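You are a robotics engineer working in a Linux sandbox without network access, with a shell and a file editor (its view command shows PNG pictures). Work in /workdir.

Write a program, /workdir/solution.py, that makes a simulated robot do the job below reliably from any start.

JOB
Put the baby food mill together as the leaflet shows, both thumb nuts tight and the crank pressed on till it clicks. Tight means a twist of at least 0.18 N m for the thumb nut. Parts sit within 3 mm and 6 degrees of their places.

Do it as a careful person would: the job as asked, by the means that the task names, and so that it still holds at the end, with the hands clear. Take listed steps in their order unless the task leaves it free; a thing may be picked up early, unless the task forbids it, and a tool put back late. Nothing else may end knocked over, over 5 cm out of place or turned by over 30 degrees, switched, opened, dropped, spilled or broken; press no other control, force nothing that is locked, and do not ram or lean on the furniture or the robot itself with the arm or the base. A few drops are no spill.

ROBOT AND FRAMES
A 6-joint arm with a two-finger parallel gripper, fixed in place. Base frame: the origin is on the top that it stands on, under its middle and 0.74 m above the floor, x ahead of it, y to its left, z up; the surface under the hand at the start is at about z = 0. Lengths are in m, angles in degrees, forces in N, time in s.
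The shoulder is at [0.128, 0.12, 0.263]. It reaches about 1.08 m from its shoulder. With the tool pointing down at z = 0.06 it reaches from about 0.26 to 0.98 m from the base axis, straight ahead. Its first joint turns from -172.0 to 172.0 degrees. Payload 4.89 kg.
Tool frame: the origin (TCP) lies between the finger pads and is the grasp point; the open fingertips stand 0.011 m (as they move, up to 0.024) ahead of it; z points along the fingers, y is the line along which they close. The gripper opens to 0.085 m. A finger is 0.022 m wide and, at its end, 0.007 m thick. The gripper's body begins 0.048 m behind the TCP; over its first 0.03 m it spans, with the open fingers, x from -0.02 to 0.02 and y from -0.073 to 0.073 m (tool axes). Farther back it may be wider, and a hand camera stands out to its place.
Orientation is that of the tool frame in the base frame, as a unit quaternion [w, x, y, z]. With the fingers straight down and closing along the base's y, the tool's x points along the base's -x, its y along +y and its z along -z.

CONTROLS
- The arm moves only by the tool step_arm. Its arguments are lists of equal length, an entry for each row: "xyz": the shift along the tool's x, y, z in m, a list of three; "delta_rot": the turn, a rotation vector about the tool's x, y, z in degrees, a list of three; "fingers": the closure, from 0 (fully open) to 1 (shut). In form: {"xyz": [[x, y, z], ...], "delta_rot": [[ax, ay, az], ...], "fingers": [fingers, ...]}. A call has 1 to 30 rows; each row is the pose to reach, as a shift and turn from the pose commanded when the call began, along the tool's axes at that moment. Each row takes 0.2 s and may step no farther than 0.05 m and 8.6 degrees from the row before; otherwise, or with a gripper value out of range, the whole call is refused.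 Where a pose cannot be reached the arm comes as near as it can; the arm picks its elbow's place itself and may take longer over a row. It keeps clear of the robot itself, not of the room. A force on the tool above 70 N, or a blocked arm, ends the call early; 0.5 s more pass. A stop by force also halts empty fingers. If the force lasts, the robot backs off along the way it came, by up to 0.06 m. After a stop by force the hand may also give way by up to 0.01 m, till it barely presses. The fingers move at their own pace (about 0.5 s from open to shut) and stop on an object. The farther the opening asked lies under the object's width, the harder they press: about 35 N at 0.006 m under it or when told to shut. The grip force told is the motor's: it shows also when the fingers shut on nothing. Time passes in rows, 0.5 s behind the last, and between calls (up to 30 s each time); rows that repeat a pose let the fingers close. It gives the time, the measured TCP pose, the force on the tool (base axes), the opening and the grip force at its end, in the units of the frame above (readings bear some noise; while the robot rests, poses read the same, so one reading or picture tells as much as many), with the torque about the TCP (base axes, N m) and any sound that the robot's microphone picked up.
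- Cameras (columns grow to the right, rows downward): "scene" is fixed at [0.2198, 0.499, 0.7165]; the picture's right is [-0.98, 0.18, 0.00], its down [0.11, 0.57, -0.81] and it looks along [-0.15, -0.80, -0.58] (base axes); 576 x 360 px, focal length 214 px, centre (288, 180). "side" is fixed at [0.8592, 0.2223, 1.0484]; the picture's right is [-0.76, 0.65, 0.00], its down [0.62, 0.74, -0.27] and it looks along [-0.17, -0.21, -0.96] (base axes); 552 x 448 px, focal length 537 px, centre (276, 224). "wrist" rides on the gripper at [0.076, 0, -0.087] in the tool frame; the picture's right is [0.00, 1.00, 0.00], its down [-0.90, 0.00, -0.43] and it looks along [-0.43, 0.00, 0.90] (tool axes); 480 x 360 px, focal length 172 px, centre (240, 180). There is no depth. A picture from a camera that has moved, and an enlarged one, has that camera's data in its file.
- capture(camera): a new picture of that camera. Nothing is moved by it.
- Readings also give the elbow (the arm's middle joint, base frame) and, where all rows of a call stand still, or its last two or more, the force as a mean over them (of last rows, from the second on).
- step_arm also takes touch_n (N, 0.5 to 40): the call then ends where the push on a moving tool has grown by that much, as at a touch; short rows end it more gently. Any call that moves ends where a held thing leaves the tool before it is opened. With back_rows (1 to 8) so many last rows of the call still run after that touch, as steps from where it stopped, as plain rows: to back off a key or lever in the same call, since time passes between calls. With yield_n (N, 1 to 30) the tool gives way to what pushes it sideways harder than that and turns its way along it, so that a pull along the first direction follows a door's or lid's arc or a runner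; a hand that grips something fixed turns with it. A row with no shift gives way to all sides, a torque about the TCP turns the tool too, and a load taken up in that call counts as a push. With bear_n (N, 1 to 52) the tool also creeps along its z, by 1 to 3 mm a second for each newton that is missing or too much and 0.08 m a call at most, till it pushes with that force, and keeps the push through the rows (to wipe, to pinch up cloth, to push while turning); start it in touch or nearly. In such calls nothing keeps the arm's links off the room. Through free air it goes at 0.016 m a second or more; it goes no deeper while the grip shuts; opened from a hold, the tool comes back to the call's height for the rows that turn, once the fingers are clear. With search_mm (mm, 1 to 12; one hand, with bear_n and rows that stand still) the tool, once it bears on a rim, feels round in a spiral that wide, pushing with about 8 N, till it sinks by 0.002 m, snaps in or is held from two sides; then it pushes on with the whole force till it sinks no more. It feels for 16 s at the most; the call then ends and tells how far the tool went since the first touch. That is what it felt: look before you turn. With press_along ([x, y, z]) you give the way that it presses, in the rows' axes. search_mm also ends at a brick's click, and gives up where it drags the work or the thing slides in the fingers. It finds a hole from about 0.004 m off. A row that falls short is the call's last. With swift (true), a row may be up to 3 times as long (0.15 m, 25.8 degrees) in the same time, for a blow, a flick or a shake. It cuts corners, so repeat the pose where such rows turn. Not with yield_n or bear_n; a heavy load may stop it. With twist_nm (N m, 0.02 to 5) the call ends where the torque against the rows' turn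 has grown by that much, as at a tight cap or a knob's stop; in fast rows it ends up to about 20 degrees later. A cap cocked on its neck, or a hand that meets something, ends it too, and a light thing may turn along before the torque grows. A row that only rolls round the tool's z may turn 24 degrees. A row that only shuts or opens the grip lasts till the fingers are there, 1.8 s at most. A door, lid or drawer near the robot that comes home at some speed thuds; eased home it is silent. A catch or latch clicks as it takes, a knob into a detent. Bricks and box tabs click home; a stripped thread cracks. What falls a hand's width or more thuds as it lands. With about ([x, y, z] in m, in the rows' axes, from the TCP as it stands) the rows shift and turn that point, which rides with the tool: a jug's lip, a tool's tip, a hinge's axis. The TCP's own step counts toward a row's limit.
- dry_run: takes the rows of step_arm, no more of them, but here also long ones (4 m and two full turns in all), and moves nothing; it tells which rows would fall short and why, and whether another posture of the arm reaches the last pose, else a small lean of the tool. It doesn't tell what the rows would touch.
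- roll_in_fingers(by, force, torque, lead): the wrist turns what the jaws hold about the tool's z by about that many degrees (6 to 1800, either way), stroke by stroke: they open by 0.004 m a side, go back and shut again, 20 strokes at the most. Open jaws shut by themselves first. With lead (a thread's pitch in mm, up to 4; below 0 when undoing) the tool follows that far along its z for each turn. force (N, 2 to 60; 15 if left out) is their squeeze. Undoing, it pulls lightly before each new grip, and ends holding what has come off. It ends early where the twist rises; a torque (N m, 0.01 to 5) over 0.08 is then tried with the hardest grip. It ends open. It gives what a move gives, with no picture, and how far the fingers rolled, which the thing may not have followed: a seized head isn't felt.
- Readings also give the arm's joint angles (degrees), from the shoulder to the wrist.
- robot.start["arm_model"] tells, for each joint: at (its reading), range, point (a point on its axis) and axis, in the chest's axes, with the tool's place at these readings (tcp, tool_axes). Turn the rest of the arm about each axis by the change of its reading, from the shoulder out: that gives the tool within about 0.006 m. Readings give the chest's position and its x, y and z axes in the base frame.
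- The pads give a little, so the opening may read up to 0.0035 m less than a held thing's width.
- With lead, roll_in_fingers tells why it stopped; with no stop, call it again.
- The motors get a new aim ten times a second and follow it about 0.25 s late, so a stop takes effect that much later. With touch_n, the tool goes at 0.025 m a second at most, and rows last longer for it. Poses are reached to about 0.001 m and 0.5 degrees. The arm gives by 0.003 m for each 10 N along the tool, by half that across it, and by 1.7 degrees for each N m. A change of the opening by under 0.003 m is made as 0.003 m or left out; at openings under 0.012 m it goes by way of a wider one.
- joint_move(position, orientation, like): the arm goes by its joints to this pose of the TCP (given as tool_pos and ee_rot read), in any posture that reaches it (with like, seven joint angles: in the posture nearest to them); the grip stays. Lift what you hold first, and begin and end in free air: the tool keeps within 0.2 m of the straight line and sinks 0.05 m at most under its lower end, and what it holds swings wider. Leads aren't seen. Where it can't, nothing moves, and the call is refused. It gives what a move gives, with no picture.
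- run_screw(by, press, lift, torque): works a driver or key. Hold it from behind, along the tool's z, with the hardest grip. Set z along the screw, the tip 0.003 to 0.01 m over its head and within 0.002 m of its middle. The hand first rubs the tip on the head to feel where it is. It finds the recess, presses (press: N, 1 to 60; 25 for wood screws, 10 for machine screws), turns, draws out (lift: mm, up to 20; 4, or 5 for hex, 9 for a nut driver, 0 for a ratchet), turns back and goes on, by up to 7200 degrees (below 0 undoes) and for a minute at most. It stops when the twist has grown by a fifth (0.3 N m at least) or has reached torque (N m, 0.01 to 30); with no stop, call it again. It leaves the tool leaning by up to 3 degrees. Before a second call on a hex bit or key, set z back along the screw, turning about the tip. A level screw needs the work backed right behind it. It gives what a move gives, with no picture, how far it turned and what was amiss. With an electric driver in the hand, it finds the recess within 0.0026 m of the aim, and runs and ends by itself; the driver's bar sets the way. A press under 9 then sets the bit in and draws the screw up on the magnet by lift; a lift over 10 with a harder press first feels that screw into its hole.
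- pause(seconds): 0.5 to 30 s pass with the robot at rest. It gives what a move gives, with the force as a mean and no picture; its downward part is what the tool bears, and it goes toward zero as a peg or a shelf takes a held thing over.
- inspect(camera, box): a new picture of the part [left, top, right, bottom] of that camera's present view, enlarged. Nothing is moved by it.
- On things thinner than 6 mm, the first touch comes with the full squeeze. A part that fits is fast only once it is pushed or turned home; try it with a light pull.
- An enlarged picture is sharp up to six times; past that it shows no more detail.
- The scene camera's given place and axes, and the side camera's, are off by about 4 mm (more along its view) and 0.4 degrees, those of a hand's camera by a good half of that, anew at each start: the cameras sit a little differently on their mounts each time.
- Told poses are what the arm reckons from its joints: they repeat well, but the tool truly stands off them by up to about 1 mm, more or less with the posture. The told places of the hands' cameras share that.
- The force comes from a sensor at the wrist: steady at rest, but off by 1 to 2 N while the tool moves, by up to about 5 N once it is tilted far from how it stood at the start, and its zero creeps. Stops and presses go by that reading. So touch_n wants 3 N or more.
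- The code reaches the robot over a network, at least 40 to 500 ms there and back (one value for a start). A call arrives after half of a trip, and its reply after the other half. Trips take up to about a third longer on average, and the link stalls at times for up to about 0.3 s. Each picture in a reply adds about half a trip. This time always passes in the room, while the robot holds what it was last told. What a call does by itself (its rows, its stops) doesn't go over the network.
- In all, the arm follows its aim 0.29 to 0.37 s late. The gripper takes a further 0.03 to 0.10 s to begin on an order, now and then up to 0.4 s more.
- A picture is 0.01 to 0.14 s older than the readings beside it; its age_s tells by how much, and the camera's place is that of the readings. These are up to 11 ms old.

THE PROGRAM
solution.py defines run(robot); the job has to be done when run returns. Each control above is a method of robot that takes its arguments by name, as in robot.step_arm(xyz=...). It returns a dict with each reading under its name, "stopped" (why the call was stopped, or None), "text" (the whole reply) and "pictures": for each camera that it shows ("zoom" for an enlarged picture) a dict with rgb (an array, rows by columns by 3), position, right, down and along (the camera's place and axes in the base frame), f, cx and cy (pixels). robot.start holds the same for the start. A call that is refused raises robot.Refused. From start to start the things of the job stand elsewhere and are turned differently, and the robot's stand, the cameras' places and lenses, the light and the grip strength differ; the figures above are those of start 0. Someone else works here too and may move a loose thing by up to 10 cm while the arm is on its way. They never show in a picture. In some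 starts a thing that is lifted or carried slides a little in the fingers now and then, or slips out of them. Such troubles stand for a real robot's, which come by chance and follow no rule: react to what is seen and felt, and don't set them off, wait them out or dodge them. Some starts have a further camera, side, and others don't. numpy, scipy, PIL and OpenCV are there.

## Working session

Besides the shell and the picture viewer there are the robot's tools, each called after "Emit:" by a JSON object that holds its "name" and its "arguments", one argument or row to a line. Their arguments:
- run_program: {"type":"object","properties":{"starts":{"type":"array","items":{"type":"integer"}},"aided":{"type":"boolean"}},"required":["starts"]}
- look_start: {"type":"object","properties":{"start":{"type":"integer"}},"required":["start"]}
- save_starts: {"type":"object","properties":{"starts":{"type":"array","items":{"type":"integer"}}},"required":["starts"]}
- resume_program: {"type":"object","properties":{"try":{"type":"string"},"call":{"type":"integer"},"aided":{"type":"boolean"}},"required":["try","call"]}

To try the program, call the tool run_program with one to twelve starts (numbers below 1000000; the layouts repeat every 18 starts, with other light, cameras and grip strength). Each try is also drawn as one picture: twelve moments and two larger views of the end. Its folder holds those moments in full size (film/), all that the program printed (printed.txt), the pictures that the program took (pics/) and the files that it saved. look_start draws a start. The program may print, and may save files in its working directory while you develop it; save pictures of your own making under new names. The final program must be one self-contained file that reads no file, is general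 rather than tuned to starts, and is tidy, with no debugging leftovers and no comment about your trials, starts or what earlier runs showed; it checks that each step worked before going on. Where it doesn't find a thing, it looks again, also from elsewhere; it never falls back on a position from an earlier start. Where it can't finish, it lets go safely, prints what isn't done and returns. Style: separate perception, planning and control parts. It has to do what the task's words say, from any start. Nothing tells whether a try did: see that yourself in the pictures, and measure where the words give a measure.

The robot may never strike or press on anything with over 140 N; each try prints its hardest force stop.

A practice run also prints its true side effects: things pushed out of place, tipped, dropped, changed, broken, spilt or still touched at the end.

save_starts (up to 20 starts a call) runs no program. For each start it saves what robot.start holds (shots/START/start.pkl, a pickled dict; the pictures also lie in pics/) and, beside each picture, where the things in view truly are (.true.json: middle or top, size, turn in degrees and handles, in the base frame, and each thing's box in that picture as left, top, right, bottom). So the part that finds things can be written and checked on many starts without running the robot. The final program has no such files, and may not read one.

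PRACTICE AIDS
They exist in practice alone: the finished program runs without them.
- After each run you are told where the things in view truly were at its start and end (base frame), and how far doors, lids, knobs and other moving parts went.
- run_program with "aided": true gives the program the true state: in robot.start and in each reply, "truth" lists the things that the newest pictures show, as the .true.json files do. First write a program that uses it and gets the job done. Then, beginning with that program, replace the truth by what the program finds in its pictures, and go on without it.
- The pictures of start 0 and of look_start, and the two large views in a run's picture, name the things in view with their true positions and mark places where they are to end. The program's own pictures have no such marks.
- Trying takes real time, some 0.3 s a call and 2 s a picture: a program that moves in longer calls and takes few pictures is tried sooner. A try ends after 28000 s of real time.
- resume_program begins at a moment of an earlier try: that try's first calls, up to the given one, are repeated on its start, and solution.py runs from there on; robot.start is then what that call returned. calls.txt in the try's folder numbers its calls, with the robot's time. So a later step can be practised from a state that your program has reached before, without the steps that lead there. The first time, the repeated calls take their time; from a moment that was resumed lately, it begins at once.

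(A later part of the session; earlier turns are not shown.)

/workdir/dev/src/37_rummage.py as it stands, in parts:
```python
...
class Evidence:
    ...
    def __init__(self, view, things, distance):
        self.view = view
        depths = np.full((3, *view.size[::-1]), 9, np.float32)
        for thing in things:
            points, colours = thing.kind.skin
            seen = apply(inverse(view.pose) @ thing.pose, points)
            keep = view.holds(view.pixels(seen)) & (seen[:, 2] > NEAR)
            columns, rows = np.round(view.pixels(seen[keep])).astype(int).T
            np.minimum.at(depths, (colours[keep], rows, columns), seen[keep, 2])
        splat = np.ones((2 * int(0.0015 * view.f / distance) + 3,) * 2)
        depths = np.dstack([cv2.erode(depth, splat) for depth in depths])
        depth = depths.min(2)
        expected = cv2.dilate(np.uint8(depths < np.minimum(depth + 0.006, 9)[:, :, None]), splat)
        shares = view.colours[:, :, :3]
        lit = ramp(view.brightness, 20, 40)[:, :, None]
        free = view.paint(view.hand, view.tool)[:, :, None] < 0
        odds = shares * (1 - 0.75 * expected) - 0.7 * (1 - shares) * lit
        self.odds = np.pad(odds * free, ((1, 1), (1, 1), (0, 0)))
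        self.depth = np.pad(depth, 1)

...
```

```bash
cd /workdir/dev; cat src/10_geometry.py src/20_parts.py
```

```text
"""Puts a baby food mill together: hopper, sieve disc, paddle, sleeve, bridge bar, two thumb nuts and crank.

The parts are found with the wrist camera, by their colours and by fitting their edges to its pictures.
"""
import collections
import itertools
from dataclasses import dataclass
from functools import cached_property

import cv2
import numpy as np
from scipy.spatial import ConvexHull, cKDTree
from scipy.spatial.transform import Rotation


class Mishap(Exception):
    """Something went wrong that another attempt may mend."""


class Dropped(Mishap):
    """The held part has left the fingers."""


# =====================================================================================
# Geometry: a pose is a 4 x 4 matrix; lengths are in m and angles in degrees
# =====================================================================================

X, Y, Z = np.eye(3)
MM = 0.001


def shift(x=0.0, y=0.0, z=0.0):
    pose = np.eye(4)
    pose[:3, 3] = x, y, z
    return pose


def turn(axis, degrees=1.0):
    pose = np.eye(4)
    pose[:3, :3] = Rotation.from_rotvec(np.radians(degrees) * np.asarray(axis, float)).as_matrix()
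    return pose


def inverse(pose):
    result = np.eye(4)
    result[:3, :3] = pose[:3, :3].T
    result[:3, 3] = -pose[:3, :3].T @ pose[:3, 3]
    return result


def apply(pose, points):
    return np.asarray(points, float) @ pose[:3, :3].T + pose[:3, 3]


def placed(pose, position):
    """The same orientation at another position."""
    result = pose.copy()
    result[:3, 3] = position
    return result


def nudge(amounts):
    """The pose for a shift (first three amounts) and a rotation vector (last three)."""
    return placed(turn(amounts[3:6]), amounts[:3])


def rotation_vector(pose):
    return np.degrees(Rotation.from_matrix(pose[:3, :3]).as_rotvec())


def between(a, b, share):
    """The pose that lies this share of the straight way from a to b."""
    return placed(a @ turn(rotation_vector(inverse(a) @ b), share), a[:3, 3] + share * (b[:3, 3] - a[:3, 3]))


def strides(a, b, length, angle):
    """How many strides of that length and angle lie between two poses."""
    return max(norm(b[:3, 3] - a[:3, 3]) / length, norm(rotation_vector(inverse(a) @ b)) / angle)


def heading(vector):
    return float(np.degrees(np.arctan2(vector[1], vector[0])))


def tilt_of(pose):
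    return float(np.degrees(np.arccos(np.clip(pose[2, 2], -1, 1))))


def wrap(degrees, period=360.0):
    return (degrees + period / 2) % period - period / 2


def norm(vectors):
    return np.linalg.norm(vectors, axis=-1)


def unit(vectors):
    return vectors / np.maximum(norm(vectors), 1e-12)[..., None]


def ramp(values, low, high):
    return np.clip((values - low) / (high - low), 0, 1)


class Mesh:
    """Closed shells made of flat convex faces, each shell in one colour, with the edges between the faces."""

    CREASE = np.cos(np.radians(28))

    def __init__(self, *coloured):
        self.shells = [(colour, shell) for colour, *shells in coloured for shell in shells]
        vertices, faces, colours = [], [], []
        for colour, (points, polygons) in self.shells:
            faces += [[len(vertices) + i for i in polygon] for polygon in polygons]
            colours += [colour] * len(polygons)
            vertices += list(points)
        self.vertices = points = np.array(vertices, float)
        self.normals = unit(np.array([np.cross(points[face], np.roll(points[face], -1, 0)).sum(0) for face in faces]))
        self.anchors = points[[face[0] for face in faces]]
        fans = np.array([(face[0], face[k], face[k + 1], i)
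                         for i, face in enumerate(faces) for k in range(1, len(face) - 1)])
        self.triangles, self.owners = fans[:, :3], fans[:, 3]
        self.colours = np.array(colours)[self.owners]
        sides = {}
        for i, face in enumerate(faces):
            for a, b in zip(face, face[1:] + face[:1]):
                sides.setdefault((min(a, b), max(a, b)), []).append(i)
        self.edges = np.array(list(sides))
        self.flanks = np.array([(pair[0], pair[-1]) for pair in sides.values()])
        bend = (self.normals[self.flanks[:, 0]] * self.normals[self.flanks[:, 1]]).sum(1)
        self.creased = (bend < self.CREASE) | (self.flanks[:, 0] == self.flanks[:, 1])

    def joined(self, other, pose):
        """This mesh with another one fixed to it at a pose."""
        moved = [(colour, (apply(pose, points), polygons)) for colour, (points, polygons) in other.shells]
        return Mesh(*self.shells, *moved)

    def facing(self, to_camera):
        eye = inverse(to_camera)[:3, 3]
        return ((eye - self.anchors) * self.normals).sum(1) > 0

    def drawn_edges(self, to_camera):
        """The edges that a line drawing from this side would hold, hidden ones included."""
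        front = self.facing(to_camera)[self.flanks]
        return self.edges[(front[:, 0] != front[:, 1]) | (front[:, 0] & self.creased)]

    def front_triangles(self, to_camera):
        """The camera-frame corners and the colours of the triangles that face a camera."""
        front = self.facing(to_camera)[self.owners]
        return apply(to_camera, self.vertices)[self.triangles[front]], self.colours[front]

    def scatter(self, spacing):
        """Points spread over the surface, with the triangles that they lie on."""
        corners = self.vertices[self.triangles]
        areas = norm(np.cross(corners[:, 1] - corners[:, 0], corners[:, 2] - corners[:, 0])) / 2
        chance = np.random.default_rng(0)
        which = chance.choice(len(areas), int(8 * areas.sum() / spacing ** 2), p=areas / areas.sum())
        points = (corners[which] * chance.dirichlet(np.ones(3), len(which))[:, :, None]).sum(1)
        keep = np.unique(np.round(points / spacing), axis=0, return_index=True)[1]
        return points[keep], which[keep]


def lathe(profile, x=0.0, sides=32, closed=False):
    """A turned shell from (radius, height) pairs in mm, bottom to top along the outside; a ring if closed."""
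    angles = np.arange(sides) * 2 * np.pi / sides
    points = [(x + r * np.cos(a), r * np.sin(a), z) for r, z in profile for a in angles]
    rings = len(profile)
    polygons = [[i * sides + k, i * sides + (k + 1) % sides,
                 (i + 1) % rings * sides + (k + 1) % sides, (i + 1) % rings * sides + k]
                for i in range(rings if closed else rings - 1) for k in range(sides)]
    if not closed:
        polygons += [list(range(sides))[::-1], list(range((rings - 1) * sides, rings * sides))]
    return np.array(points) * MM, polygons


def prism(outline, low, high, pose=np.eye(4)):
    """An upright shell over a convex, counter-clockwise outline in mm."""
    n = len(outline)
    points = [(x, y, z) for z in (low, high) for x, y in outline]
    polygons = [[k, (k + 1) % n, n + (k + 1) % n, n + k] for k in range(n)]
    return apply(pose, np.array(points) * MM), polygons + [list(range(n))[::-1], list(range(n, 2 * n))]


def block(xs, ys, zs, pose=np.eye(4)):
    (x0, x1), (y0, y1) = sorted(xs), sorted(ys)
    return prism([(x0, y0), (x1, y0), (x1, y1), (x0, y1)], *zs, pose)


def mouth(radius, x, z, sides=24):
    """The mouth of an upright hole: one face that shows as a circle, from below if it is at the foot."""
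    angles = np.arange(sides) * (2 if z else -2) * np.pi / sides
    return np.array([(x + radius * np.cos(a), radius * np.sin(a), z) for a in angles]) * MM, [list(range(sides))]


def rounded(half_x, half_y, radius, steps=5):
    """The outline of a rectangle with round corners."""
    corners = [(1, 1), (-1, 1), (-1, -1), (1, -1)]
    return [(sx * (half_x - radius) + radius * np.cos(a), sy * (half_y - radius) + radius * np.sin(a))
            for i, (sx, sy) in enumerate(corners) for a in np.linspace(i, i + 1, steps + 1) * np.pi / 2]


# =====================================================================================
# Models: the hand, the parts of the mill, and the leaflet's steps
# =====================================================================================

PALE, GREEN, ORANGE, DARK = range(4)
DOWN = turn(Y, 180)
FULL_GAP = 0.085
SPARE_GAP = 0.014
STUD_X = 82
ANY_YAW = tuple(range(0, 360, 15))
HALF_YAWS = ANY_YAW[:12]


def camera_mount():
    """The wrist camera's design pose in the tool frame."""
    cos, sin = np.cos(np.radians(25.5)), np.sin(np.radians(25.5))
    return np.array([[0, -cos, -sin, 0.0757], [1, 0, 0, 0], [0, -sin, cos, -0.0864], [0, 0, 0, 1]])


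MOUNT = camera_mount()
OPEN_PADS = Mesh((DARK, *[block((-10.92, 10.92), (side * near, side * far), (-25.93, 7.92))
                          for side in (-1, 1) for near, far in ((42.62, 44.14), (44.14, 49.23))]))


def fingertip(gap):
    """How far the fingertips stand ahead of the TCP at this opening."""
    return np.sqrt(0.0575 ** 2 - (gap / 2 - 0.0057) ** 2) - 0.033


def finger_spans(gap):
    """The x, y and z spans in mm, in the tool frame, of boxes round the pads and the links that carry them."""
    inner, tip = gap / 2 / MM, fingertip(gap) / MM
    one = [((-11, 11), (inner, inner + 7.5), (tip - 38, tip)),
           ((-14, 14), (inner + 2, inner + 15), (tip - 45, tip - 28)),
           ((-20, 20), (inner, inner + 32), (tip - 70, tip - 42))]
    return one + [(xs, (-ys[1], -ys[0]), zs) for xs, ys, zs in one]


BODY_SPANS = [((-20, 20), (-73, 73), (-78, -48)), ((-42, 42), (-73, 73), (-160, -70)),
              ((40, 105), (-32, 32), (-130, -68))]


def hand_mesh(gap):
    """What the wrist camera sees of the hand."""
    palm = [((-36, 36), (-40, 40), (-100, -66)), ((-20, 20), (-80, 80), (-100, -55))]
    return Mesh((DARK, *[block(*spans) for spans in finger_spans(gap) + palm]))


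@dataclass(eq=False)
class Grasp:
    """The tool's pose in a part's frame, the width between the pads, and how much it is to be avoided.

    Only a true grasp holds the part well enough to put it on its pins.
    """

    tool: np.ndarray
    width: float
    cost: float
    true: bool = False


def grasps_from_above(tip, width, yaws, pitches=(0, 10, -10, 20, -20), lean=0):
    """Grasps across y with the fingertips down at a point (mm), turned by each yaw about the part's axis."""
    width *= MM
    return [Grasp(turn(Z, yaw) @ shift(*np.array(tip) * MM) @ turn(X, lean) @ DOWN @ turn(Z, flip)
                  @ shift(z=-0.011 * abs(np.sin(np.radians(pitch)))) @ turn(Y, pitch) @ shift(z=-fingertip(width)),
                  width, abs(pitch) / 10, True)
            for yaw in yaws for flip in (0, 180) for pitch in pitches]


def grasps_aslant(middle, width, reach, yaws, slants=(30, 45, 60, 75, 90)):
    """Grasps across y, slanted from an upright line through a point (mm); they serve to stand a lying part up.

    The corners of the pads pass that line by the reach (mm).
    """
    width *= MM
    result = []
    for yaw, slant, flip in itertools.product(yaws, slants, (0, 180)):
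        corner = 0.011 * np.cos(np.radians(slant))
        tip = shift(*np.array(middle) * MM) @ turn(Z, yaw) @ shift(abs(corner) - reach * MM, 0, -corner)
        result.append(Grasp(tip @ turn(Y, slant) @ DOWN @ turn(Z, flip) @ shift(z=-fingertip(width)),
                            width, 3 + abs(slant - 45) / 15))
    return result


def grasps_endways(height, reach, yaws=ANY_YAW):
    """Grasps by the two ends of a round part of this height (mm); the fingertips pass its axis by the reach (mm)."""
    width = height * MM
    return [Grasp(shift(z=width / 2) @ turn(Z, yaw) @ turn(X, 90) @ turn(Z, flip)
                  @ shift(z=reach * MM - fingertip(width)), width, 6) for yaw in yaws for flip in (0, 180)]


def makeshift(grasps, pose):
    """The same grasps moved by a pose; they only serve to take a part from an awkward place."""
    return [Grasp(pose @ grasp.tool, grasp.width, grasp.cost + 3) for grasp in grasps]


def overturned(height):
    """The pose that stands a part of this height (mm) on its head."""
    return shift(z=height * MM) @ turn(X, 180)


@dataclass(eq=False)
class Kind:
    """A kind of thing: its shape, the turn after which it looks the same (0 if round), and how to take it.

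    Tumbles are the turns that lay it down in other ways; marks are points at which it is printed in green.
    A reversible thing is the same either way up.
    """

    name: str
    mesh: Mesh
    period: float
    grasps: tuple = ()
    tumbles: tuple = ()
    marks: tuple = ()
    reversible: bool = False

    @cached_property
    def size(self):
        return float(np.ptp(self.mesh.vertices, axis=0).max())

    @cached_property
    def middle(self):
        return (self.mesh.vertices.min(0) + self.mesh.vertices.max(0)) / 2

    @cached_property
    def cloud(self):
        """Points that stand for its surface when clearances are reckoned."""
        spacing = float(np.clip(self.size / 30, 0.004, 0.012))
        corners = np.unique(np.round(self.mesh.vertices / spacing * 2), axis=0, return_index=True)[1]
        return np.concatenate([self.mesh.scatter(spacing)[0], self.mesh.vertices[corners]])

    @cached_property
    def skin(self):
        """Points that cover its surface closely, with their colours."""
        points, triangles = self.mesh.scatter(0.002)
        return points, self.mesh.colours[triangles]

    def alike(self, a, b):
        """Whether two poses are much the same for a thing of this shape."""
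        off = inverse(a) @ b
        tilt = min(tilt_of(off), 180 - tilt_of(off)) if self.reversible else tilt_of(off)
        yaw = wrap(heading(off[:3, 0]), self.period) if self.period else 0
        return norm(apply(off, self.middle) - self.middle) < 0.004 + self.size / 25 and max(tilt, abs(yaw)) < 15

    def on_its_head(self, pose):
        return pose @ overturned(2 * self.middle[2] / MM)

    def guises(self, pose):
        """The ways up in which a pose may be taken; a round thing is turned about its axis to have x level."""
        poses = [pose, self.on_its_head(pose)] if self.reversible else [pose]
        return [pose @ turn(Z, 0 if self.period else heading(pose[2, :3]) - 90) for pose in poses]

    def plainest(self, pose):
        """The plainest pose that looks the same: the right way up, and exactly at rest if it nearly is."""
        pose = min(self.guises(pose), key=tilt_of)
        for rest in self.rests:
            level = shift(*apply(pose, self.middle)[:2]) @ turn(Z, heading((pose @ inverse(rest))[:3, 0])) @ rest
            if norm(apply(level, self.cloud) - apply(pose, self.cloud)).max() < 0.002:
                return level
        return pose

    def grounded(self, pose):
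        """The pose with the same turn in which it touches the table with its middle over the origin."""
        return shift(*-apply(pose, self.middle)[:2], -apply(pose, self.mesh.vertices)[:, 2].min()) @ pose

    @cached_property
    def rests(self):
        """The poses in which it can stand or lie on the table, upright first."""
        return [self.grounded(pose) for pose in (np.eye(4), *self.tumbles)]


@dataclass(eq=False)
class Thing:
    kind: Kind
    pose: np.ndarray

    @property
    def middle(self):
        return apply(self.pose, self.kind.middle)

    @property
    def cloud(self):
        return apply(self.pose, self.kind.cloud)


PAGE = shift(0, -0.0965, 0.004) @ turn(X, 59.7)
LEAFLET = Kind("leaflet", Mesh((PALE, block((-210.5, 210.5), (-2.8, 300), (-3, 0), PAGE))), 360,
               marks=tuple(apply(PAGE, [x * MM, y * MM, 0]) for x, y in ((-54, 232), (-134, 123), (-176, 128))))

POT = Kind("pot", Mesh((
    PALE, prism(rounded(100, 75, 38.5), 0, 11.2),
    lathe([(58.8, 11.2), (58.8, 65.5), (55, 65.5), (55, 11.2)], sides=48, closed=True),
    *[lathe([(9.3, 11.2), (9.3, 112)], x, 24) for x in (-STUD_X, STUD_X)],
    *[lathe([(3, 112), (3, 140.5), (2, 142)], x, 16) for x in (-STUD_X, STUD_X)])), 180)

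HOPPER = Kind("hopper", Mesh(
    (GREEN, lathe([(38, 0), (48, 0), (48, 14), (66.4, 65), (63.6, 65), (45, 14), (45, 3), (38, 3)], 0, 48, True),
     *[block((side * 65, side * 102), (-13, 13), (53, 65)) for side in (-1, 1)],
     *[mouth(3.5, x, 65) for x in (-STUD_X, STUD_X)])), 180,
    grasps_from_above((0, 58, 46), 2.7, [base + yaw for base in (0, 180) for yaw in range(-45, 46, 15)],
                      (0, 10, -10), lean=-20))

DISC = Kind("sieve disc", Mesh((
    PALE, lathe([(44, 0), (44, 2)], sides=48), lathe([(6, 2), (6, 16.4), (4.5, 18)], sides=24))), 0,
    grasps_from_above((0, 0, 4), 12, HALF_YAWS))

BLADE = [(12, 0), (17, 0), (-8.5, 23.8), (-12.3, 21)]
PADDLE = Kind("paddle", Mesh((
    PALE, lathe([(11.1, 0), (11.1, 30.2)], sides=24), lathe([(4, 30.2), (4, 84.5), (2.2, 88)], sides=16),
    mouth(6.5, 0, 0), *[prism(BLADE, 8.7, 37, turn(Z, yaw) @ turn(X, 90)) for yaw in (90, 270)])), 180,
    grasps_from_above((0, 0, 56), 8, HALF_YAWS)
    + grasps_aslant((0, 0, 47), 8, 7, ANY_YAW) + grasps_aslant((0, 0, 76), 8, 6, ANY_YAW[::2])
    + grasps_aslant((0, 0, 52), 8, 6, ANY_YAW, (105, 120)))

SLEEVE = Kind("sleeve", Mesh((
    ORANGE, lathe([(9.5, 0), (9.5, 29)]), mouth(4.3, 0, 0), mouth(4.3, 0, 29))), 0,
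    grasps_from_above((0, 0, 12), 19, HALF_YAWS) + grasps_aslant((0, 0, 20), 19, 6.5, ANY_YAW) + grasps_endways(29, 1),
    (turn(X, 90),), reversible=True)

BAR_GRASPS = grasps_from_above((0, 0, 1.8), 24, [0], (0, 8, -8, 16, -16))
BAR = Kind("bridge bar", Mesh((
    PALE, block((-100, 100), (-12, 12), (0, 8)),
    *[mouth(radius, x, z) for radius, x in ((3.5, -STUD_X), (4.5, 0), (3.5, STUD_X)) for z in (0, 8)])), 180,
    BAR_GRASPS + [grasp for x in (-0.06, -0.03, 0.03, 0.06) for grasp in makeshift(BAR_GRASPS, shift(x))],
    reversible=True)

NUT_GRASPS = grasps_from_above((0, 0, 3.5), 28, HALF_YAWS) + grasps_aslant((0, 0, 18), 28, 11.8, ANY_YAW)
NUT = Kind("thumb nut", Mesh((
    GREEN, lathe([(8, 0), (8, 5)], sides=24), lathe([(14.3, 5), (14.2, 14.2), (13.87, 15.2), (13.12, 16)]),
    mouth(3.25, 0, 0), mouth(3.25, 0, 16))), 0,
    NUT_GRASPS + makeshift(NUT_GRASPS, overturned(16)) + grasps_endways(16, 5), (turn(X, 90), turn(X, 180)))

CRANK = Kind("crank", Mesh(
    (ORANGE, lathe([(11, 0), (11, 18), (9, 20)]), block((8, 49), (-8, 8), (1, 7.5)), lathe([(8, 1), (8, 7.5)], 49, 24)),
    (PALE, lathe([(5.8, 7.5), (10.5, 16), (10.5, 37.5), (8.5, 40)], 49))), 360,
    grasps_from_above((0, 0, 4), 22, [0]) + grasps_aslant((49, 0, 27), 21, 8, (90, -90))
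    + makeshift(grasps_aslant((0, 0, 27), 21, 8, ANY_YAW[::2], (0, 30, 60, 90)), shift(0.049))
    + grasps_endways(20, 5, range(-30, 211, 15)),
    (turn(X, 90), turn(X, -90)))


@dataclass(eq=False)
class Step:
    """Where a part comes to rest in the pot's frame (mm), and how it gets there.

    It is centred on its guide. Rises count from the seat: at the edges its holes meet their pins, and at the clear
    rise it is above the whole mill. Fastening it takes it down by the travel. Its play is the share of an offset,
    as seen, that it may truly have.
    """

    name: str
    kind: Kind
    seat: tuple
    edges: tuple
    clear: float
    guide: Kind = POT
    holes: tuple = ((0, 0, 0),)
    travel: float = 0.0
    play: float = 0.25

    @property
    def yaws(self):
        return (0, 180) if self.kind.period else ANY_YAW

    def misfit(self, seat, pose, lag=0.0):
        """How far a pose is from a seat, or from the way on that fastening takes it; 1 is as much as may pass."""
        off = inverse(seat) @ pose
        rise = max(off[2, 3] - lag, -self.travel - off[2, 3])
        yaw = wrap(heading(off[:3, 0])) if self.kind.period else 0
        return max(norm(off[:2, 3]) / 0.0022, rise / 0.0022, tilt_of(off) / 3.5, abs(yaw) / 4.5)


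STEPS = (
    Step("hopper on the studs", HOPPER, (0, 0, 59), (0.030,), 0.097, holes=((STUD_X, 0, 53), (-STUD_X, 0, 53))),
    Step("sieve disc in the hopper", DISC, (0, 0, 62), (0.011,), 0.094, HOPPER, play=0.5),
    Step("paddle on the disc's peg", PADDLE, (0, 0, 64), (0.016,), 0.092, DISC),
    Step("sleeve on the shaft", SLEEVE, (0, 0, 94.5), (0.0575,), 0.080, PADDLE),
    Step("bridge bar on the studs", BAR, (0, 0, 124), (0.028, 0.018), 0.050, holes=((STUD_X, 0, 0), (-STUD_X, 0, 0))),
    Step("first thumb nut tight", NUT, (STUD_X, 0, 137.5), (0.0045,), 0.032, travel=0.0055),
    Step("second thumb nut tight", NUT, (-STUD_X, 0, 137.5), (0.0045,), 0.032, travel=0.0055),
    Step("crank pressed on", CRANK, (0, 0, 139.5), (0.0125,), 0.038, BAR, travel=0.0015),
)
```

```bash
cd /workdir/dev; cat src/30_fit.py src/35_find.py; cat t27.py
```

```text
# =====================================================================================
# Perception: pictures, and fitting a mesh's edges to them
# =====================================================================================

NEAR = 0.005


class View:
    """A picture with the pose of its camera, and the things that may hide others in it (its screens)."""

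    def __init__(self, picture, correction):
        rgb = np.asarray(picture["rgb"], np.float32)
        self.f = float(picture["f"])
        self.centre = np.array([picture["cx"], picture["cy"]], float) - 0.5
        self.size = np.array(rgb.shape[1::-1])
        axes = np.array([picture["right"], picture["down"], picture["along"]], float).T
        told = shift(*picture["position"])
        told[:3, :3] = Rotation.from_matrix(axes).as_matrix()
        self.tool = told @ inverse(MOUNT)
        self.pose = told @ correction
        self.screens = []
        red, green, blue = np.moveaxis(np.log(rgb + 12), 2, 0)
        self.brightness = cv2.GaussianBlur(rgb.mean(2), (0, 0), 0.8)
        self.chroma = cv2.GaussianBlur(np.dstack([red - green, green - blue]), (0, 0), 0.8)
        shade = cv2.GaussianBlur(np.sqrt(rgb + 4).mean(2) / 6, (0, 0), 0.8)
        self.channels = np.dstack([shade, self.chroma * np.float32([1.6, 1.2])])
        self.colours = self.hand = None
        self.covers = {}

    def pixels(self, camera_points):
        return self.centre + self.f * camera_points[..., :2] / np.maximum(camera_points[..., 2:], 1e-3)

    def project(self, points):
        return self.pixels(apply(inverse(self.pose), points))

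    def holds(self, pixels, margin=0.0):
        return ((pixels >= margin) & (pixels <= self.size - 1 - margin)).all(-1)

    def shows(self, points):
        """Whether most of the points lie in the picture."""
        return self.holds(self.project(points)).mean() > 0.7

    def sample(self, image, pixels):
        return cv2.remap(image, pixels.astype(np.float32), None, cv2.INTER_LINEAR, borderMode=cv2.BORDER_REPLICATE)

    def paint(self, mesh, pose):
        """An image with the mesh's colours where it shows, and -1 elsewhere."""
        canvas = np.full(self.size[::-1], -1, np.int8)
        corners, colours = mesh.front_triangles(inverse(self.pose) @ pose)
        for i in np.argsort(-norm(corners.mean(1))):
            polygon = corners[i] if corners[i, :, 2].min() > NEAR else ahead_of_camera(corners[i])
            if len(polygon):
                cv2.fillConvexPoly(canvas, np.round(self.pixels(polygon) * 8).astype(np.int32), int(colours[i]), shift=3)
        return canvas

    def uncovered(self):
        """The pixels that none of the screens covers."""
        free = np.ones(self.size[::-1], bool)
        for mesh, pose in self.screens:
            key = id(mesh), pose.tobytes()
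            if key not in self.covers:
                self.covers[key] = cv2.dilate(np.uint8(self.paint(mesh, pose) >= 0), np.ones((5, 5))) > 0
            free &= ~self.covers[key]
        return free


def ahead_of_camera(polygon):
    """The part of a camera-frame polygon that lies ahead of the camera."""
    result = []
    for a, b in zip(polygon, np.roll(polygon, -1, 0)):
        if a[2] > NEAR:
            result.append(a)
        if (a[2] > NEAR) != (b[2] > NEAR):
            result.append(a + (b - a) * (NEAR - a[2]) / (b[2] - a[2]))
    return np.array(result)


def hidden(points, triangles, slack=0.0006):
    """Which camera-frame points lie behind any of the camera-frame triangles."""
    if not len(points):
        return np.zeros(0, bool)
    triangles = triangles[(triangles[:, :, 2] > NEAR).all(1)]
    flat, spots = triangles[:, :, :2] / triangles[:, :, 2:], points[:, :2] / points[:, 2:]
    near = (flat.max(1) > spots.min(0)).all(1) & (flat.min(1) < spots.max(0)).all(1)
    a, b, c = np.moveaxis(triangles[near], 1, 0)
    volume = (a * np.cross(b, c)).sum(1)
    solid = np.abs(volume) > 1e-15
    shares = [(points @ (np.cross(p, q)[solid] / volume[solid, None]).T) for p, q in ((b, c), (c, a), (a, b))]
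    total = sum(shares)
    inside = np.minimum(np.minimum(shares[0], shares[1]), shares[2]) > 1e-4
    return (inside & (total > 1 + slack / points[:, 2:])).any(1)


class Outline:
    """Points along the edges of a mesh that show in a view, with the edges' directions in the picture."""

    def __init__(self, mesh, to_camera, view, count=400, spacing=4.0):
        edges = mesh.drawn_edges(to_camera)
        ends = apply(to_camera, mesh.vertices)[edges]
        ahead = (ends[:, :, 2] > 0.02).all(1)
        edges, pixels = edges[ahead], view.pixels(ends[ahead])
        near = (pixels.max(1) > 0).all(1) & (pixels.min(1) < view.size).all(1)
        edges, pixels = edges[near], pixels[near]
        spans = pixels[:, 1] - pixels[:, 0]
        lengths = np.minimum(norm(spans), view.size[0])
        marks = np.arange(spacing / 2, lengths.sum(), max(spacing, lengths.sum() / count))
        which = np.searchsorted(np.cumsum(lengths), marks)
        share = (np.cumsum(lengths)[which] - marks) / lengths[which]
        points = mesh.vertices[edges[which, 0]] * (1 - share[:, None]) + mesh.vertices[edges[which, 1]] * share[:, None]
        seen = apply(to_camera, points)
        keep = view.holds(view.pixels(seen), 3)
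        blockers = [mesh.front_triangles(to_camera)[0]]
        blockers += [other.front_triangles(inverse(view.pose) @ pose)[0] for other, pose in view.screens]
        keep[keep] = ~hidden(seen[keep], np.concatenate(blockers))
        self.points = points[keep]
        self.pixels = view.pixels(seen[keep])
        self.along = unit(spans[which][keep])
        self.across = self.along[:, ::-1] * [-1, 1]

    def steps(self, view, reach, most=5):
        """For each point, the offsets across its edge and the strengths of the clearest steps in the picture."""
        offsets = np.arange(-np.ceil(reach) - 2, np.ceil(reach) + 3)
        line = self.pixels[:, None] + offsets[:, None] * self.across[:, None]
        rows = np.array([view.sample(view.channels, line + k * self.along[:, None]) for k in (-2, -1, 0, 1, 2)])
        profile = rows.mean(0)
        slope = norm(profile[:, 2:] - profile[:, :-2]) / 2
        sideways = norm(rows[3] + rows[4] - rows[0] - rows[1])[:, 1:-1] / 6
        left, middle, right = slope[:, :-2], slope[:, 1:-1], slope[:, 2:]
        peak = (middle > left) & (middle >= right) & view.holds(line[:, 2:-2], 1)
        strength = np.where(peak, np.maximum(middle - sideways[:, 1:-1] - 0.003, 0), 0)
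        place = offsets[2:-2] + 0.5 * (right - left) / np.maximum(2 * middle - left - right, 1e-9) * peak
        best = np.argsort(-strength, 1)[:, :most]
        strength = np.take_along_axis(strength, best, 1)
        return np.take_along_axis(place, best, 1), strength / (strength + 0.03)


@dataclass
class Fit:
    values: np.ndarray
    spread: np.ndarray
    support: float
    points: int


def align(tracks, priors, reaches, start=0.0):
    """Find the values that lay meshes' edges on the steps in their pictures.

    A track is (mesh, view, function from the values to the mesh's pose in the camera's frame). The values may
    stray from zero by about their priors. Each round looks across the edges as far as one of the reaches (m).
    """
    priors = np.maximum(priors, 1e-9)
    state, spread, support, count = start / priors, np.ones(len(priors)), 0.0, 0
    for reach in reaches:
        rows, places, strengths, widths = [], [], [], []
        for mesh, view, to_camera in tracks:
            pose = to_camera(state * priors)
            outline = Outline(mesh, pose, view)
            if len(outline.points) < 4:
                continue
            width = float(np.clip(reach * view.f / np.median(apply(pose, outline.points)[:, 2]), 3, 60))
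            moved = [view.pixels(apply(to_camera((state + 1e-3 * e) * priors), outline.points)) for e in np.eye(len(priors))]
            rows.append(((np.array(moved) - outline.pixels) * outline.across).sum(2).T / 1e-3)
            place, strength = outline.steps(view, width)
            places.append(place)
            strengths.append(strength)
            widths.append(np.full(len(place), width))
        if not rows:
            return Fit(state * priors, priors, 0.0, 0)
        rows, places, strengths, widths = map(np.concatenate, (rows, places, strengths, widths))
        change = np.zeros(len(priors))
        for share in np.geomspace(0.6, 0.12, 14):
            blur = np.maximum(share * widths, 0.7)[:, None]
            pull = strengths * np.exp(-0.5 * ((places - (rows @ change)[:, None]) / blur) ** 2)
            total = pull.sum(1) + 1e-9
            weight = total / (total + 0.15) / (2 + blur[:, 0]) ** 2
            normal = rows.T @ (rows * weight[:, None]) + np.eye(len(priors))
            change = np.linalg.solve(normal, rows.T @ (weight * (pull * places).sum(1) / total) - state)
        state += change
        close = np.abs(places - (rows @ change)[:, None]) < 1.5
        support, count = float(((strengths * close).max(1) > 0.15).mean()), len(rows)
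        spread = np.sqrt(np.diag(np.linalg.inv(normal)))
    return Fit(state * priors, spread * priors, support, count)



def refine(mesh, pose, views, frame, priors, reaches, guesses=()):
    """The pose that fits the views best, moved along and about the axes of a frame; also the fit.

    The search begins at the pose itself and at each of the other guesses.
    """
    def moved(values):
        return frame @ nudge(values) @ inverse(frame) @ pose

    tracks = [(mesh, view, lambda values, eye=inverse(view.pose): eye @ moved(values)) for view in views]
    best = align(tracks, priors, reaches)
    for guess in guesses:
        change = inverse(frame) @ guess @ inverse(pose) @ frame
        fit = align(tracks, priors, reaches, np.r_[change[:3, 3], rotation_vector(change)])
        if fit.support > best.support + 0.015:
            best = fit
    return moved(best.values), best

# =====================================================================================
# Perception: finding things by their colours
# =====================================================================================

FURNITURE = 0.175
GRAIN = 0.025


def wood_chroma(view):
    """The chroma of the table's wood in a view, or None if too little of it shows."""
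    warmth, yellowness = np.moveaxis(view.chroma, 2, 0)
    wood = (warmth > 0.08) & (warmth < 0.45) & (yellowness > 0.2) & (yellowness < 0.7) & (view.brightness > 60)
    return np.median(view.chroma[wood], 0) if wood.mean() > 0.15 else None


def colour_shares(view, wood):
    """For each pixel, how pale, green and orange it is beside the wood, and how unlike the wood at all."""
    redder, yellower = np.moveaxis(view.chroma - wood, 2, 0)
    lit = ramp(view.brightness, 20, 40)
    orange = ramp(redder, 0.08, 0.18)
    green = ramp(-redder, 0.10, 0.22) * ramp(yellower, -0.14, -0.06)
    pale = ramp(-yellower, 0.06, 0.14) * (1 - orange)
    shares = np.dstack([pale, green, orange]) * lit[:, :, None]
    return np.dstack([shares, np.maximum(shares.max(2), 1 - lit)]).astype(np.float32)


def absence(view, thing):
    """The share of a thing's shape in which a view shows the bare table or a colour that is not the thing's."""
    canvas = view.paint(thing.kind.mesh, thing.pose)
    shown = (canvas >= 0) & view.uncovered()
    shares = view.colours[shown]
    own, dark = shares[np.arange(len(shares)), canvas[shown]], shares[:, 3] - shares[:, :3].max(1)
    return (1 - np.maximum(own, dark)).sum() / max((canvas >= 0).sum(), 1)


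def low_space():
    """Points that fill the space in the arm's reach, from the table's top up to the height of furniture."""
    line = np.arange(-1.2, 1.2, GRAIN)
    points = np.array(np.meshgrid(line, line, np.arange(FURNITURE, 0, -GRAIN))).reshape(3, -1).T
    return points[norm(points) < 1.2]


def not_seen_through(view, points):
    """Those of the points behind which a view does not show the bare table or the floor."""
    bare = (view.colours[:, :, 3] < 0.3) & (view.paint(view.hand, view.tool) < 0)
    bare = np.pad(cv2.erode(np.uint8(bare), np.ones((5, 5))), 1)
    seen = apply(inverse(view.pose), points)
    columns, rows = np.clip(view.pixels(seen) + 1.5, 0, view.size + 1).astype(int).T
    return points[(bare[rows, columns] == 0) | (seen[:, 2] < NEAR)]


def likeness(view, kind, pose):
    """How well a thing's colours fill its shape and stop at its border (up to 1), and how much of it shows."""
    canvas, free = view.paint(kind.mesh, pose), view.uncovered()
    body = canvas >= 0
    shown = view.holds(view.project(apply(pose, kind.cloud))).mean() * (body & free).sum() / max(body.sum(), 1)
    distance = cv2.distanceTransform(np.uint8(~body), cv2.DIST_L2, 3)
    width = np.clip(0.006 * view.f / norm(pose[:3, 3] - view.pose[:3, 3]), 3, 14)
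    border = (distance > 1) & (distance <= 1 + width) & free
    if shown < 0.1 or not border.any():
        return 0.0, shown
    filled = [view.colours[(canvas == colour) & free, colour].mean() for colour in np.unique(canvas[body & free])]
    if kind.marks:
        filled.append(view.sample(view.colours, view.project(apply(pose, [kind.marks])))[..., GREEN].mean())
    return float(np.mean(filled) - view.colours[border, 3].mean()), shown


class Stencil:
    """Points on the top of a resting thing and round it, to be laid over a view at many places at once."""

    def __init__(self, kind, rest, count=60):
        spacing = kind.size / 40
        points, triangles = kind.mesh.scatter(spacing)
        points = apply(rest, points)
        to_camera = inverse(shift(z=5) @ DOWN)
        top = kind.mesh.normals[kind.mesh.owners[triangles]] @ rest[2, :3] > 0.3
        top[top] = ~hidden(apply(to_camera, points[top]), kind.mesh.front_triangles(to_camera @ rest)[0])
        points, colours = points[top], kind.mesh.colours[triangles[top]]
        margin = max(0.007, 2.5 * spacing)
        chance = np.random.default_rng(0)
        around = chance.uniform(points.min(0) - 2 * margin, points.max(0) + 2 * margin, (60 * count, 3))
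        distance, nearest = cKDTree(points[:, :2]).query(around[:, :2])
        around[:, 2] = points[nearest, 2]
        self.around = around[np.abs(distance - margin) < 0.2 * margin][:count]
        chosen = chance.permutation(len(points))[:count]
        marks = apply(rest, np.reshape(kind.marks * (count // 8), (-1, 3)))
        self.points = np.concatenate([points[chosen], marks])
        self.colours = np.concatenate([colours[chosen], np.full(len(marks), GREEN)])

    def scores(self, view, shares, spots, yaw):
        """The likeness at each spot; shares is the view's colour image, padded with an empty border."""
        def read(points, colours):
            pixels = view.project(spots[:, None] + apply(turn(Z, yaw), points))
            columns, rows = np.moveaxis(np.clip(np.round(pixels).astype(int) + 1, 0, view.size + 1), 2, 0)
            return shares[rows, columns, colours].mean(1)

        return read(self.points, self.colours) - read(self.around, 3)


def coloured_spots(view, stencil, spots):
    """Those spots at which the view shows the stencil's colours, with plain table near enough."""
    pixels = view.project(spots + [0, 0, np.median(stencil.points[:, 2])])
    inside = view.holds(pixels)
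    spots, (columns, rows) = spots[inside], pixels[inside].astype(int).T
    scale = view.f / norm(spots - view.pose[:3, 3])
    coloured = (view.colours[:, :, np.unique(stencil.colours)].max(2) > 0.4) & view.uncovered()
    to_colour, to_table = (cv2.distanceTransform(np.uint8(~mask), cv2.DIST_L2, 3)[rows, columns]
                           for mask in (coloured, view.colours[:, :, 3] < 0.4))
    return spots[(to_colour < norm(stencil.points[:, :2]).min() * scale + 3)
                 & (to_table < 1.5 * norm(stencil.around[:, :2]).min() * scale + 3)]


def proposals(view, kind, centre, radius, count=4):
    """The likeliest poses, best first, of a thing standing or lying within a radius of a point on the table."""
    line = np.arange(-radius, radius, np.clip(kind.size / 25, 0.004, 0.015))
    grid = centre + np.array(np.meshgrid(line, line, [0.0])).reshape(3, -1).T
    grid = grid[norm(grid - centre) < radius]
    shares = np.pad(view.colours * view.uncovered()[:, :, None], ((1, 1), (1, 1), (0, 0)))
    found = []
    for index, rest in enumerate(rest for rest in kind.rests if tilt_of(rest) < 135):
        stencil = Stencil(kind, rest)
        spots = coloured_spots(view, stencil, grid)
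        period = 360 if index else kind.period
        yaws = np.arange(0, period or 1, 6 if kind.size > 0.1 else 15)
        scores = np.array([stencil.scores(view, shares, spots, yaw) for yaw in yaws])
        for _ in range(count):
            if not scores.size or scores.max() < 0.15:
                break
            turned, spot = np.unravel_index(scores.argmax(), scores.shape)
            found.append(shift(*spots[spot]) @ turn(Z, yaws[turned]) @ rest)
            alike = np.abs(wrap(yaws - yaws[turned], period or 360)) < 35
            scores[np.ix_(alike, norm(spots - spots[spot]) < max(0.012, kind.size / 5))] = -1
    scored = [(*likeness(view, kind, pose), pose) for pose in found]
    scored = [(score - tilt_of(pose) / 600, pose) for score, shown, pose in scored if score > 0.25 and shown > 0.35]
    return [pose for _, pose in sorted(scored, key=lambda pair: -pair[0])[:count]]


def fit_resting(views, kind, pose, doubt, freely=False):
    """Refine the pose of a resting thing that is known to about the doubt (m); freely, its height and tilt as well."""
    angle = np.clip(np.degrees(2 * doubt / kind.size), 1, 12)
    level = np.abs(pose[2, :3]).max() > 0.9999
    height, tilt = (doubt, angle) if freely else (0.0006, 0) if level else (0.0006, 0.6)
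    reaches = np.geomspace(1.5 * doubt, 0.001, 5 if doubt > 0.003 else 3)
    return refine(kind.mesh, pose, views, shift(*apply(pose, kind.middle)),
                  [doubt, doubt, height, tilt, tilt, angle], reaches)
# regression of trace on all close rummages: python t27.py part nparts [glob]
from rum import *
from rum import _p
import re
jobs=[]
for d in sorted(glob.glob('/workdir/runs/0[2-9]*')):
    if not os.path.exists(d+'/log.txt'): continue
    for l in open(d+'/log.txt'):
        m=re.match(r'\[(\d+) .*\] trace .* (NOT )?FOUND',l)
        if m and os.path.exists(d+'/rum_%s.pkl'%m[1]): jobs.append((os.path.basename(d),m[1]))
if len(sys.argv)>3: jobs=[j for j in jobs if re.search(sys.argv[3],j[0]+':'+j[1])]
Eyes.confirm=lambda *a:0
class A: tool=np.eye(4); gap=.085
for run,n in jobs[int(sys.argv[1])::int(sys.argv[2])]:
    try: kind,views,things,centre,true=load(run,n)
    except Exception as x: continue
    if not true or len(views)>3: continue
    d0=min(norm(t[0]-centre*1e3) for t in true)
    e=Eyes(None,A); e.things=things; t=Thing(kind,shift(*centre)@shift(*-kind.middle)); e.lost=[t]; h=t.pose
    R=Rummage(kind,views,things,centre); res=[]
    G=R.guesses(kind.size/2+.03,12)
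    for g in G+[kind.on_its_head(g) for g in G[:3] if kind is NUT]:
        p,f=fit_resting(views,kind,g,.004,True); err=min(norm(x[0]-apply(p,kind.middle)*1e3) for x in true); res.append((f.support+R.score(p)/2,f.support,R.score(p),f.points,err,tilt_of(p),len(res)))
    res.sort(reverse=True); good=[r for r in res if r[4]<4]; bad=[r for r in res if r[4]>=7]
    fm=lambda r:'m%.2f sup%.2f sc%.2f n%d e%.0f t%.0f #%d'%r[0] if r else '-'
    print(run,n,kind.name,'off %.0f tt%s'%(d0,[x[2] for x in true]),'| GOOD',fm(good),'| BAD',fm(bad),flush=True)
```

```bash
cd /workdir/dev; cat rum.py | head -40; cat lib.py | head -30; cat sub.py; sed -i 's/odds = shares \* (1 - 0.75 \* expected) - 0.7 \* (1 - shares) \* lit/odds = shares * (1 - 0.9 * expected) - 0.3 * (1 - shares) * lit/' src/37_rummage.py; (time python t27.py 0 2 '02[3-6]_' > o/t27a.txt 2>&1 &  python t27.py 1 2 '02[3-6]_' > o/t27b.txt 2>&1; wait); cat o/t27a.txt o/t27b.txt | wc -l
```

```text
from lib import *
KINDS=(LEAFLET, POT, HOPPER, DISC, PADDLE, SLEEVE, BAR, NUT, CRANK)
def _p(T): return '(%.0f %.0f %.0f y%.0f t%.0f)' % (*(T[:3, 3] * 1e3), heading(T[:3, 0]), tilt_of(T))
def mill(joined):
    mesh = POT.mesh
    for i, pose in joined: mesh = mesh.joined(STEPS[i].kind.mesh, pose)
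    return Kind('mill', mesh, 180) if joined else POT
def things_of(plain, joined): return [Thing(mill(joined) if n in ('mill', 'pot') else [k for k in KINDS if k.name == n][0], p) for n, p in plain]
def load(run,n):
    name,raws,plain,joined,centre,true=pickle.load(open(glob.glob(f'/workdir/runs/{run}*')[-1]+f'/rum_{n}.pkl','rb'))
    kind=[k for k in KINDS if k.name==name][0]; things=things_of(plain,joined); views=[]
    for pic,cor,wood,gap in raws:
        v=View(pic,cor); v.colours=colour_shares(v,wood); v.hand=hand_mesh(gap); v.bgr=np.ascontiguousarray(pic['rgb'][:,:,::-1])
        v.screens=[(v.hand,v.tool)]+[(t.kind.mesh,t.pose) for t in things]; views.append(v)
    return kind,views,things,centre,true
def draw(v,kind,poses,im=None):
    im=v.bgr.copy() if im is None else im
    for pose,c in zip(poses,((255,0,0),(0,0,255),(255,255,0))):
        for q in Outline(kind.mesh,inverse(v.pose)@pose,v,700,4).pixels: cv2.circle(im,tuple(np.round(q).astype(int)),1,c,-1)
    return im
if __name__=='__main__':
    kind,views,things,centre,true=load(sys.argv[1],sys.argv[2]); wide=len(sys.argv)>3
    t0=time.time(); R=Rummage(kind,views,things,centre); G=R.guesses(float(sys.argv[3]),3,apart=.05) if wide else R.guesses(kind.size/2+.03,8); print(kind.name,'true',true,'%.1fs'%(time.time()-t0))
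    res=[]
    for g in G:
        if wide: print(_p(g),np.round(apply(g,kind.middle)*1e3),'%.2f'%R.score(g)); res.append((R.score(g),g)); continue
        p,f=fit_resting(views,kind,g,.004,True); s=R.score(p); res.append((f.support+s/2,p))
        print(_p(g),'%.2f'%R.score(g),'->',_p(p),np.round(apply(p,kind.middle)*1e3),'sup %.2f n %d score %.2f low %.1f'%(f.support,f.points,s,apply(p,kind.cloud)[:,2].min()*1e3))
    res.sort(key=lambda t:-t[0]); cols=np.unique(R.colours)
    top=np.hstack([draw(v,kind,[r[1] for r in res[:1]]) for v in views[:3]])
    ev=np.hstack([cv2.cvtColor(np.uint8(np.clip(e.odds[1:-1,1:-1][:,:,cols].max(2)*128+127,0,255)),cv2.COLOR_GRAY2BGR) for e in R.evidence[:3]])
    cv2.imwrite('a.png',np.vstack([top,cv2.resize(ev,None,fx=1,fy=.5,interpolation=cv2.INTER_AREA)]))
import glob,pickle,sys,time,os
for _f in sorted(glob.glob('/workdir/dev/src/*.py')): exec(compile(open(_f).read(),_f,'exec'))
np.set_printoptions(suppress=True,linewidth=200,precision=4)
import os
def sub(f,a,b):
    f=f if '/' in f or f=='footer.py' else __import__('glob').glob('/workdir/dev/src/*'+f+'*')[0]
    s=open(f).read(); assert a in s,(f,a); open(f,'w').write(s.replace(a,b))
81
real	4m53.832s
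user	4m37.427s
sys	0m12.520s
```

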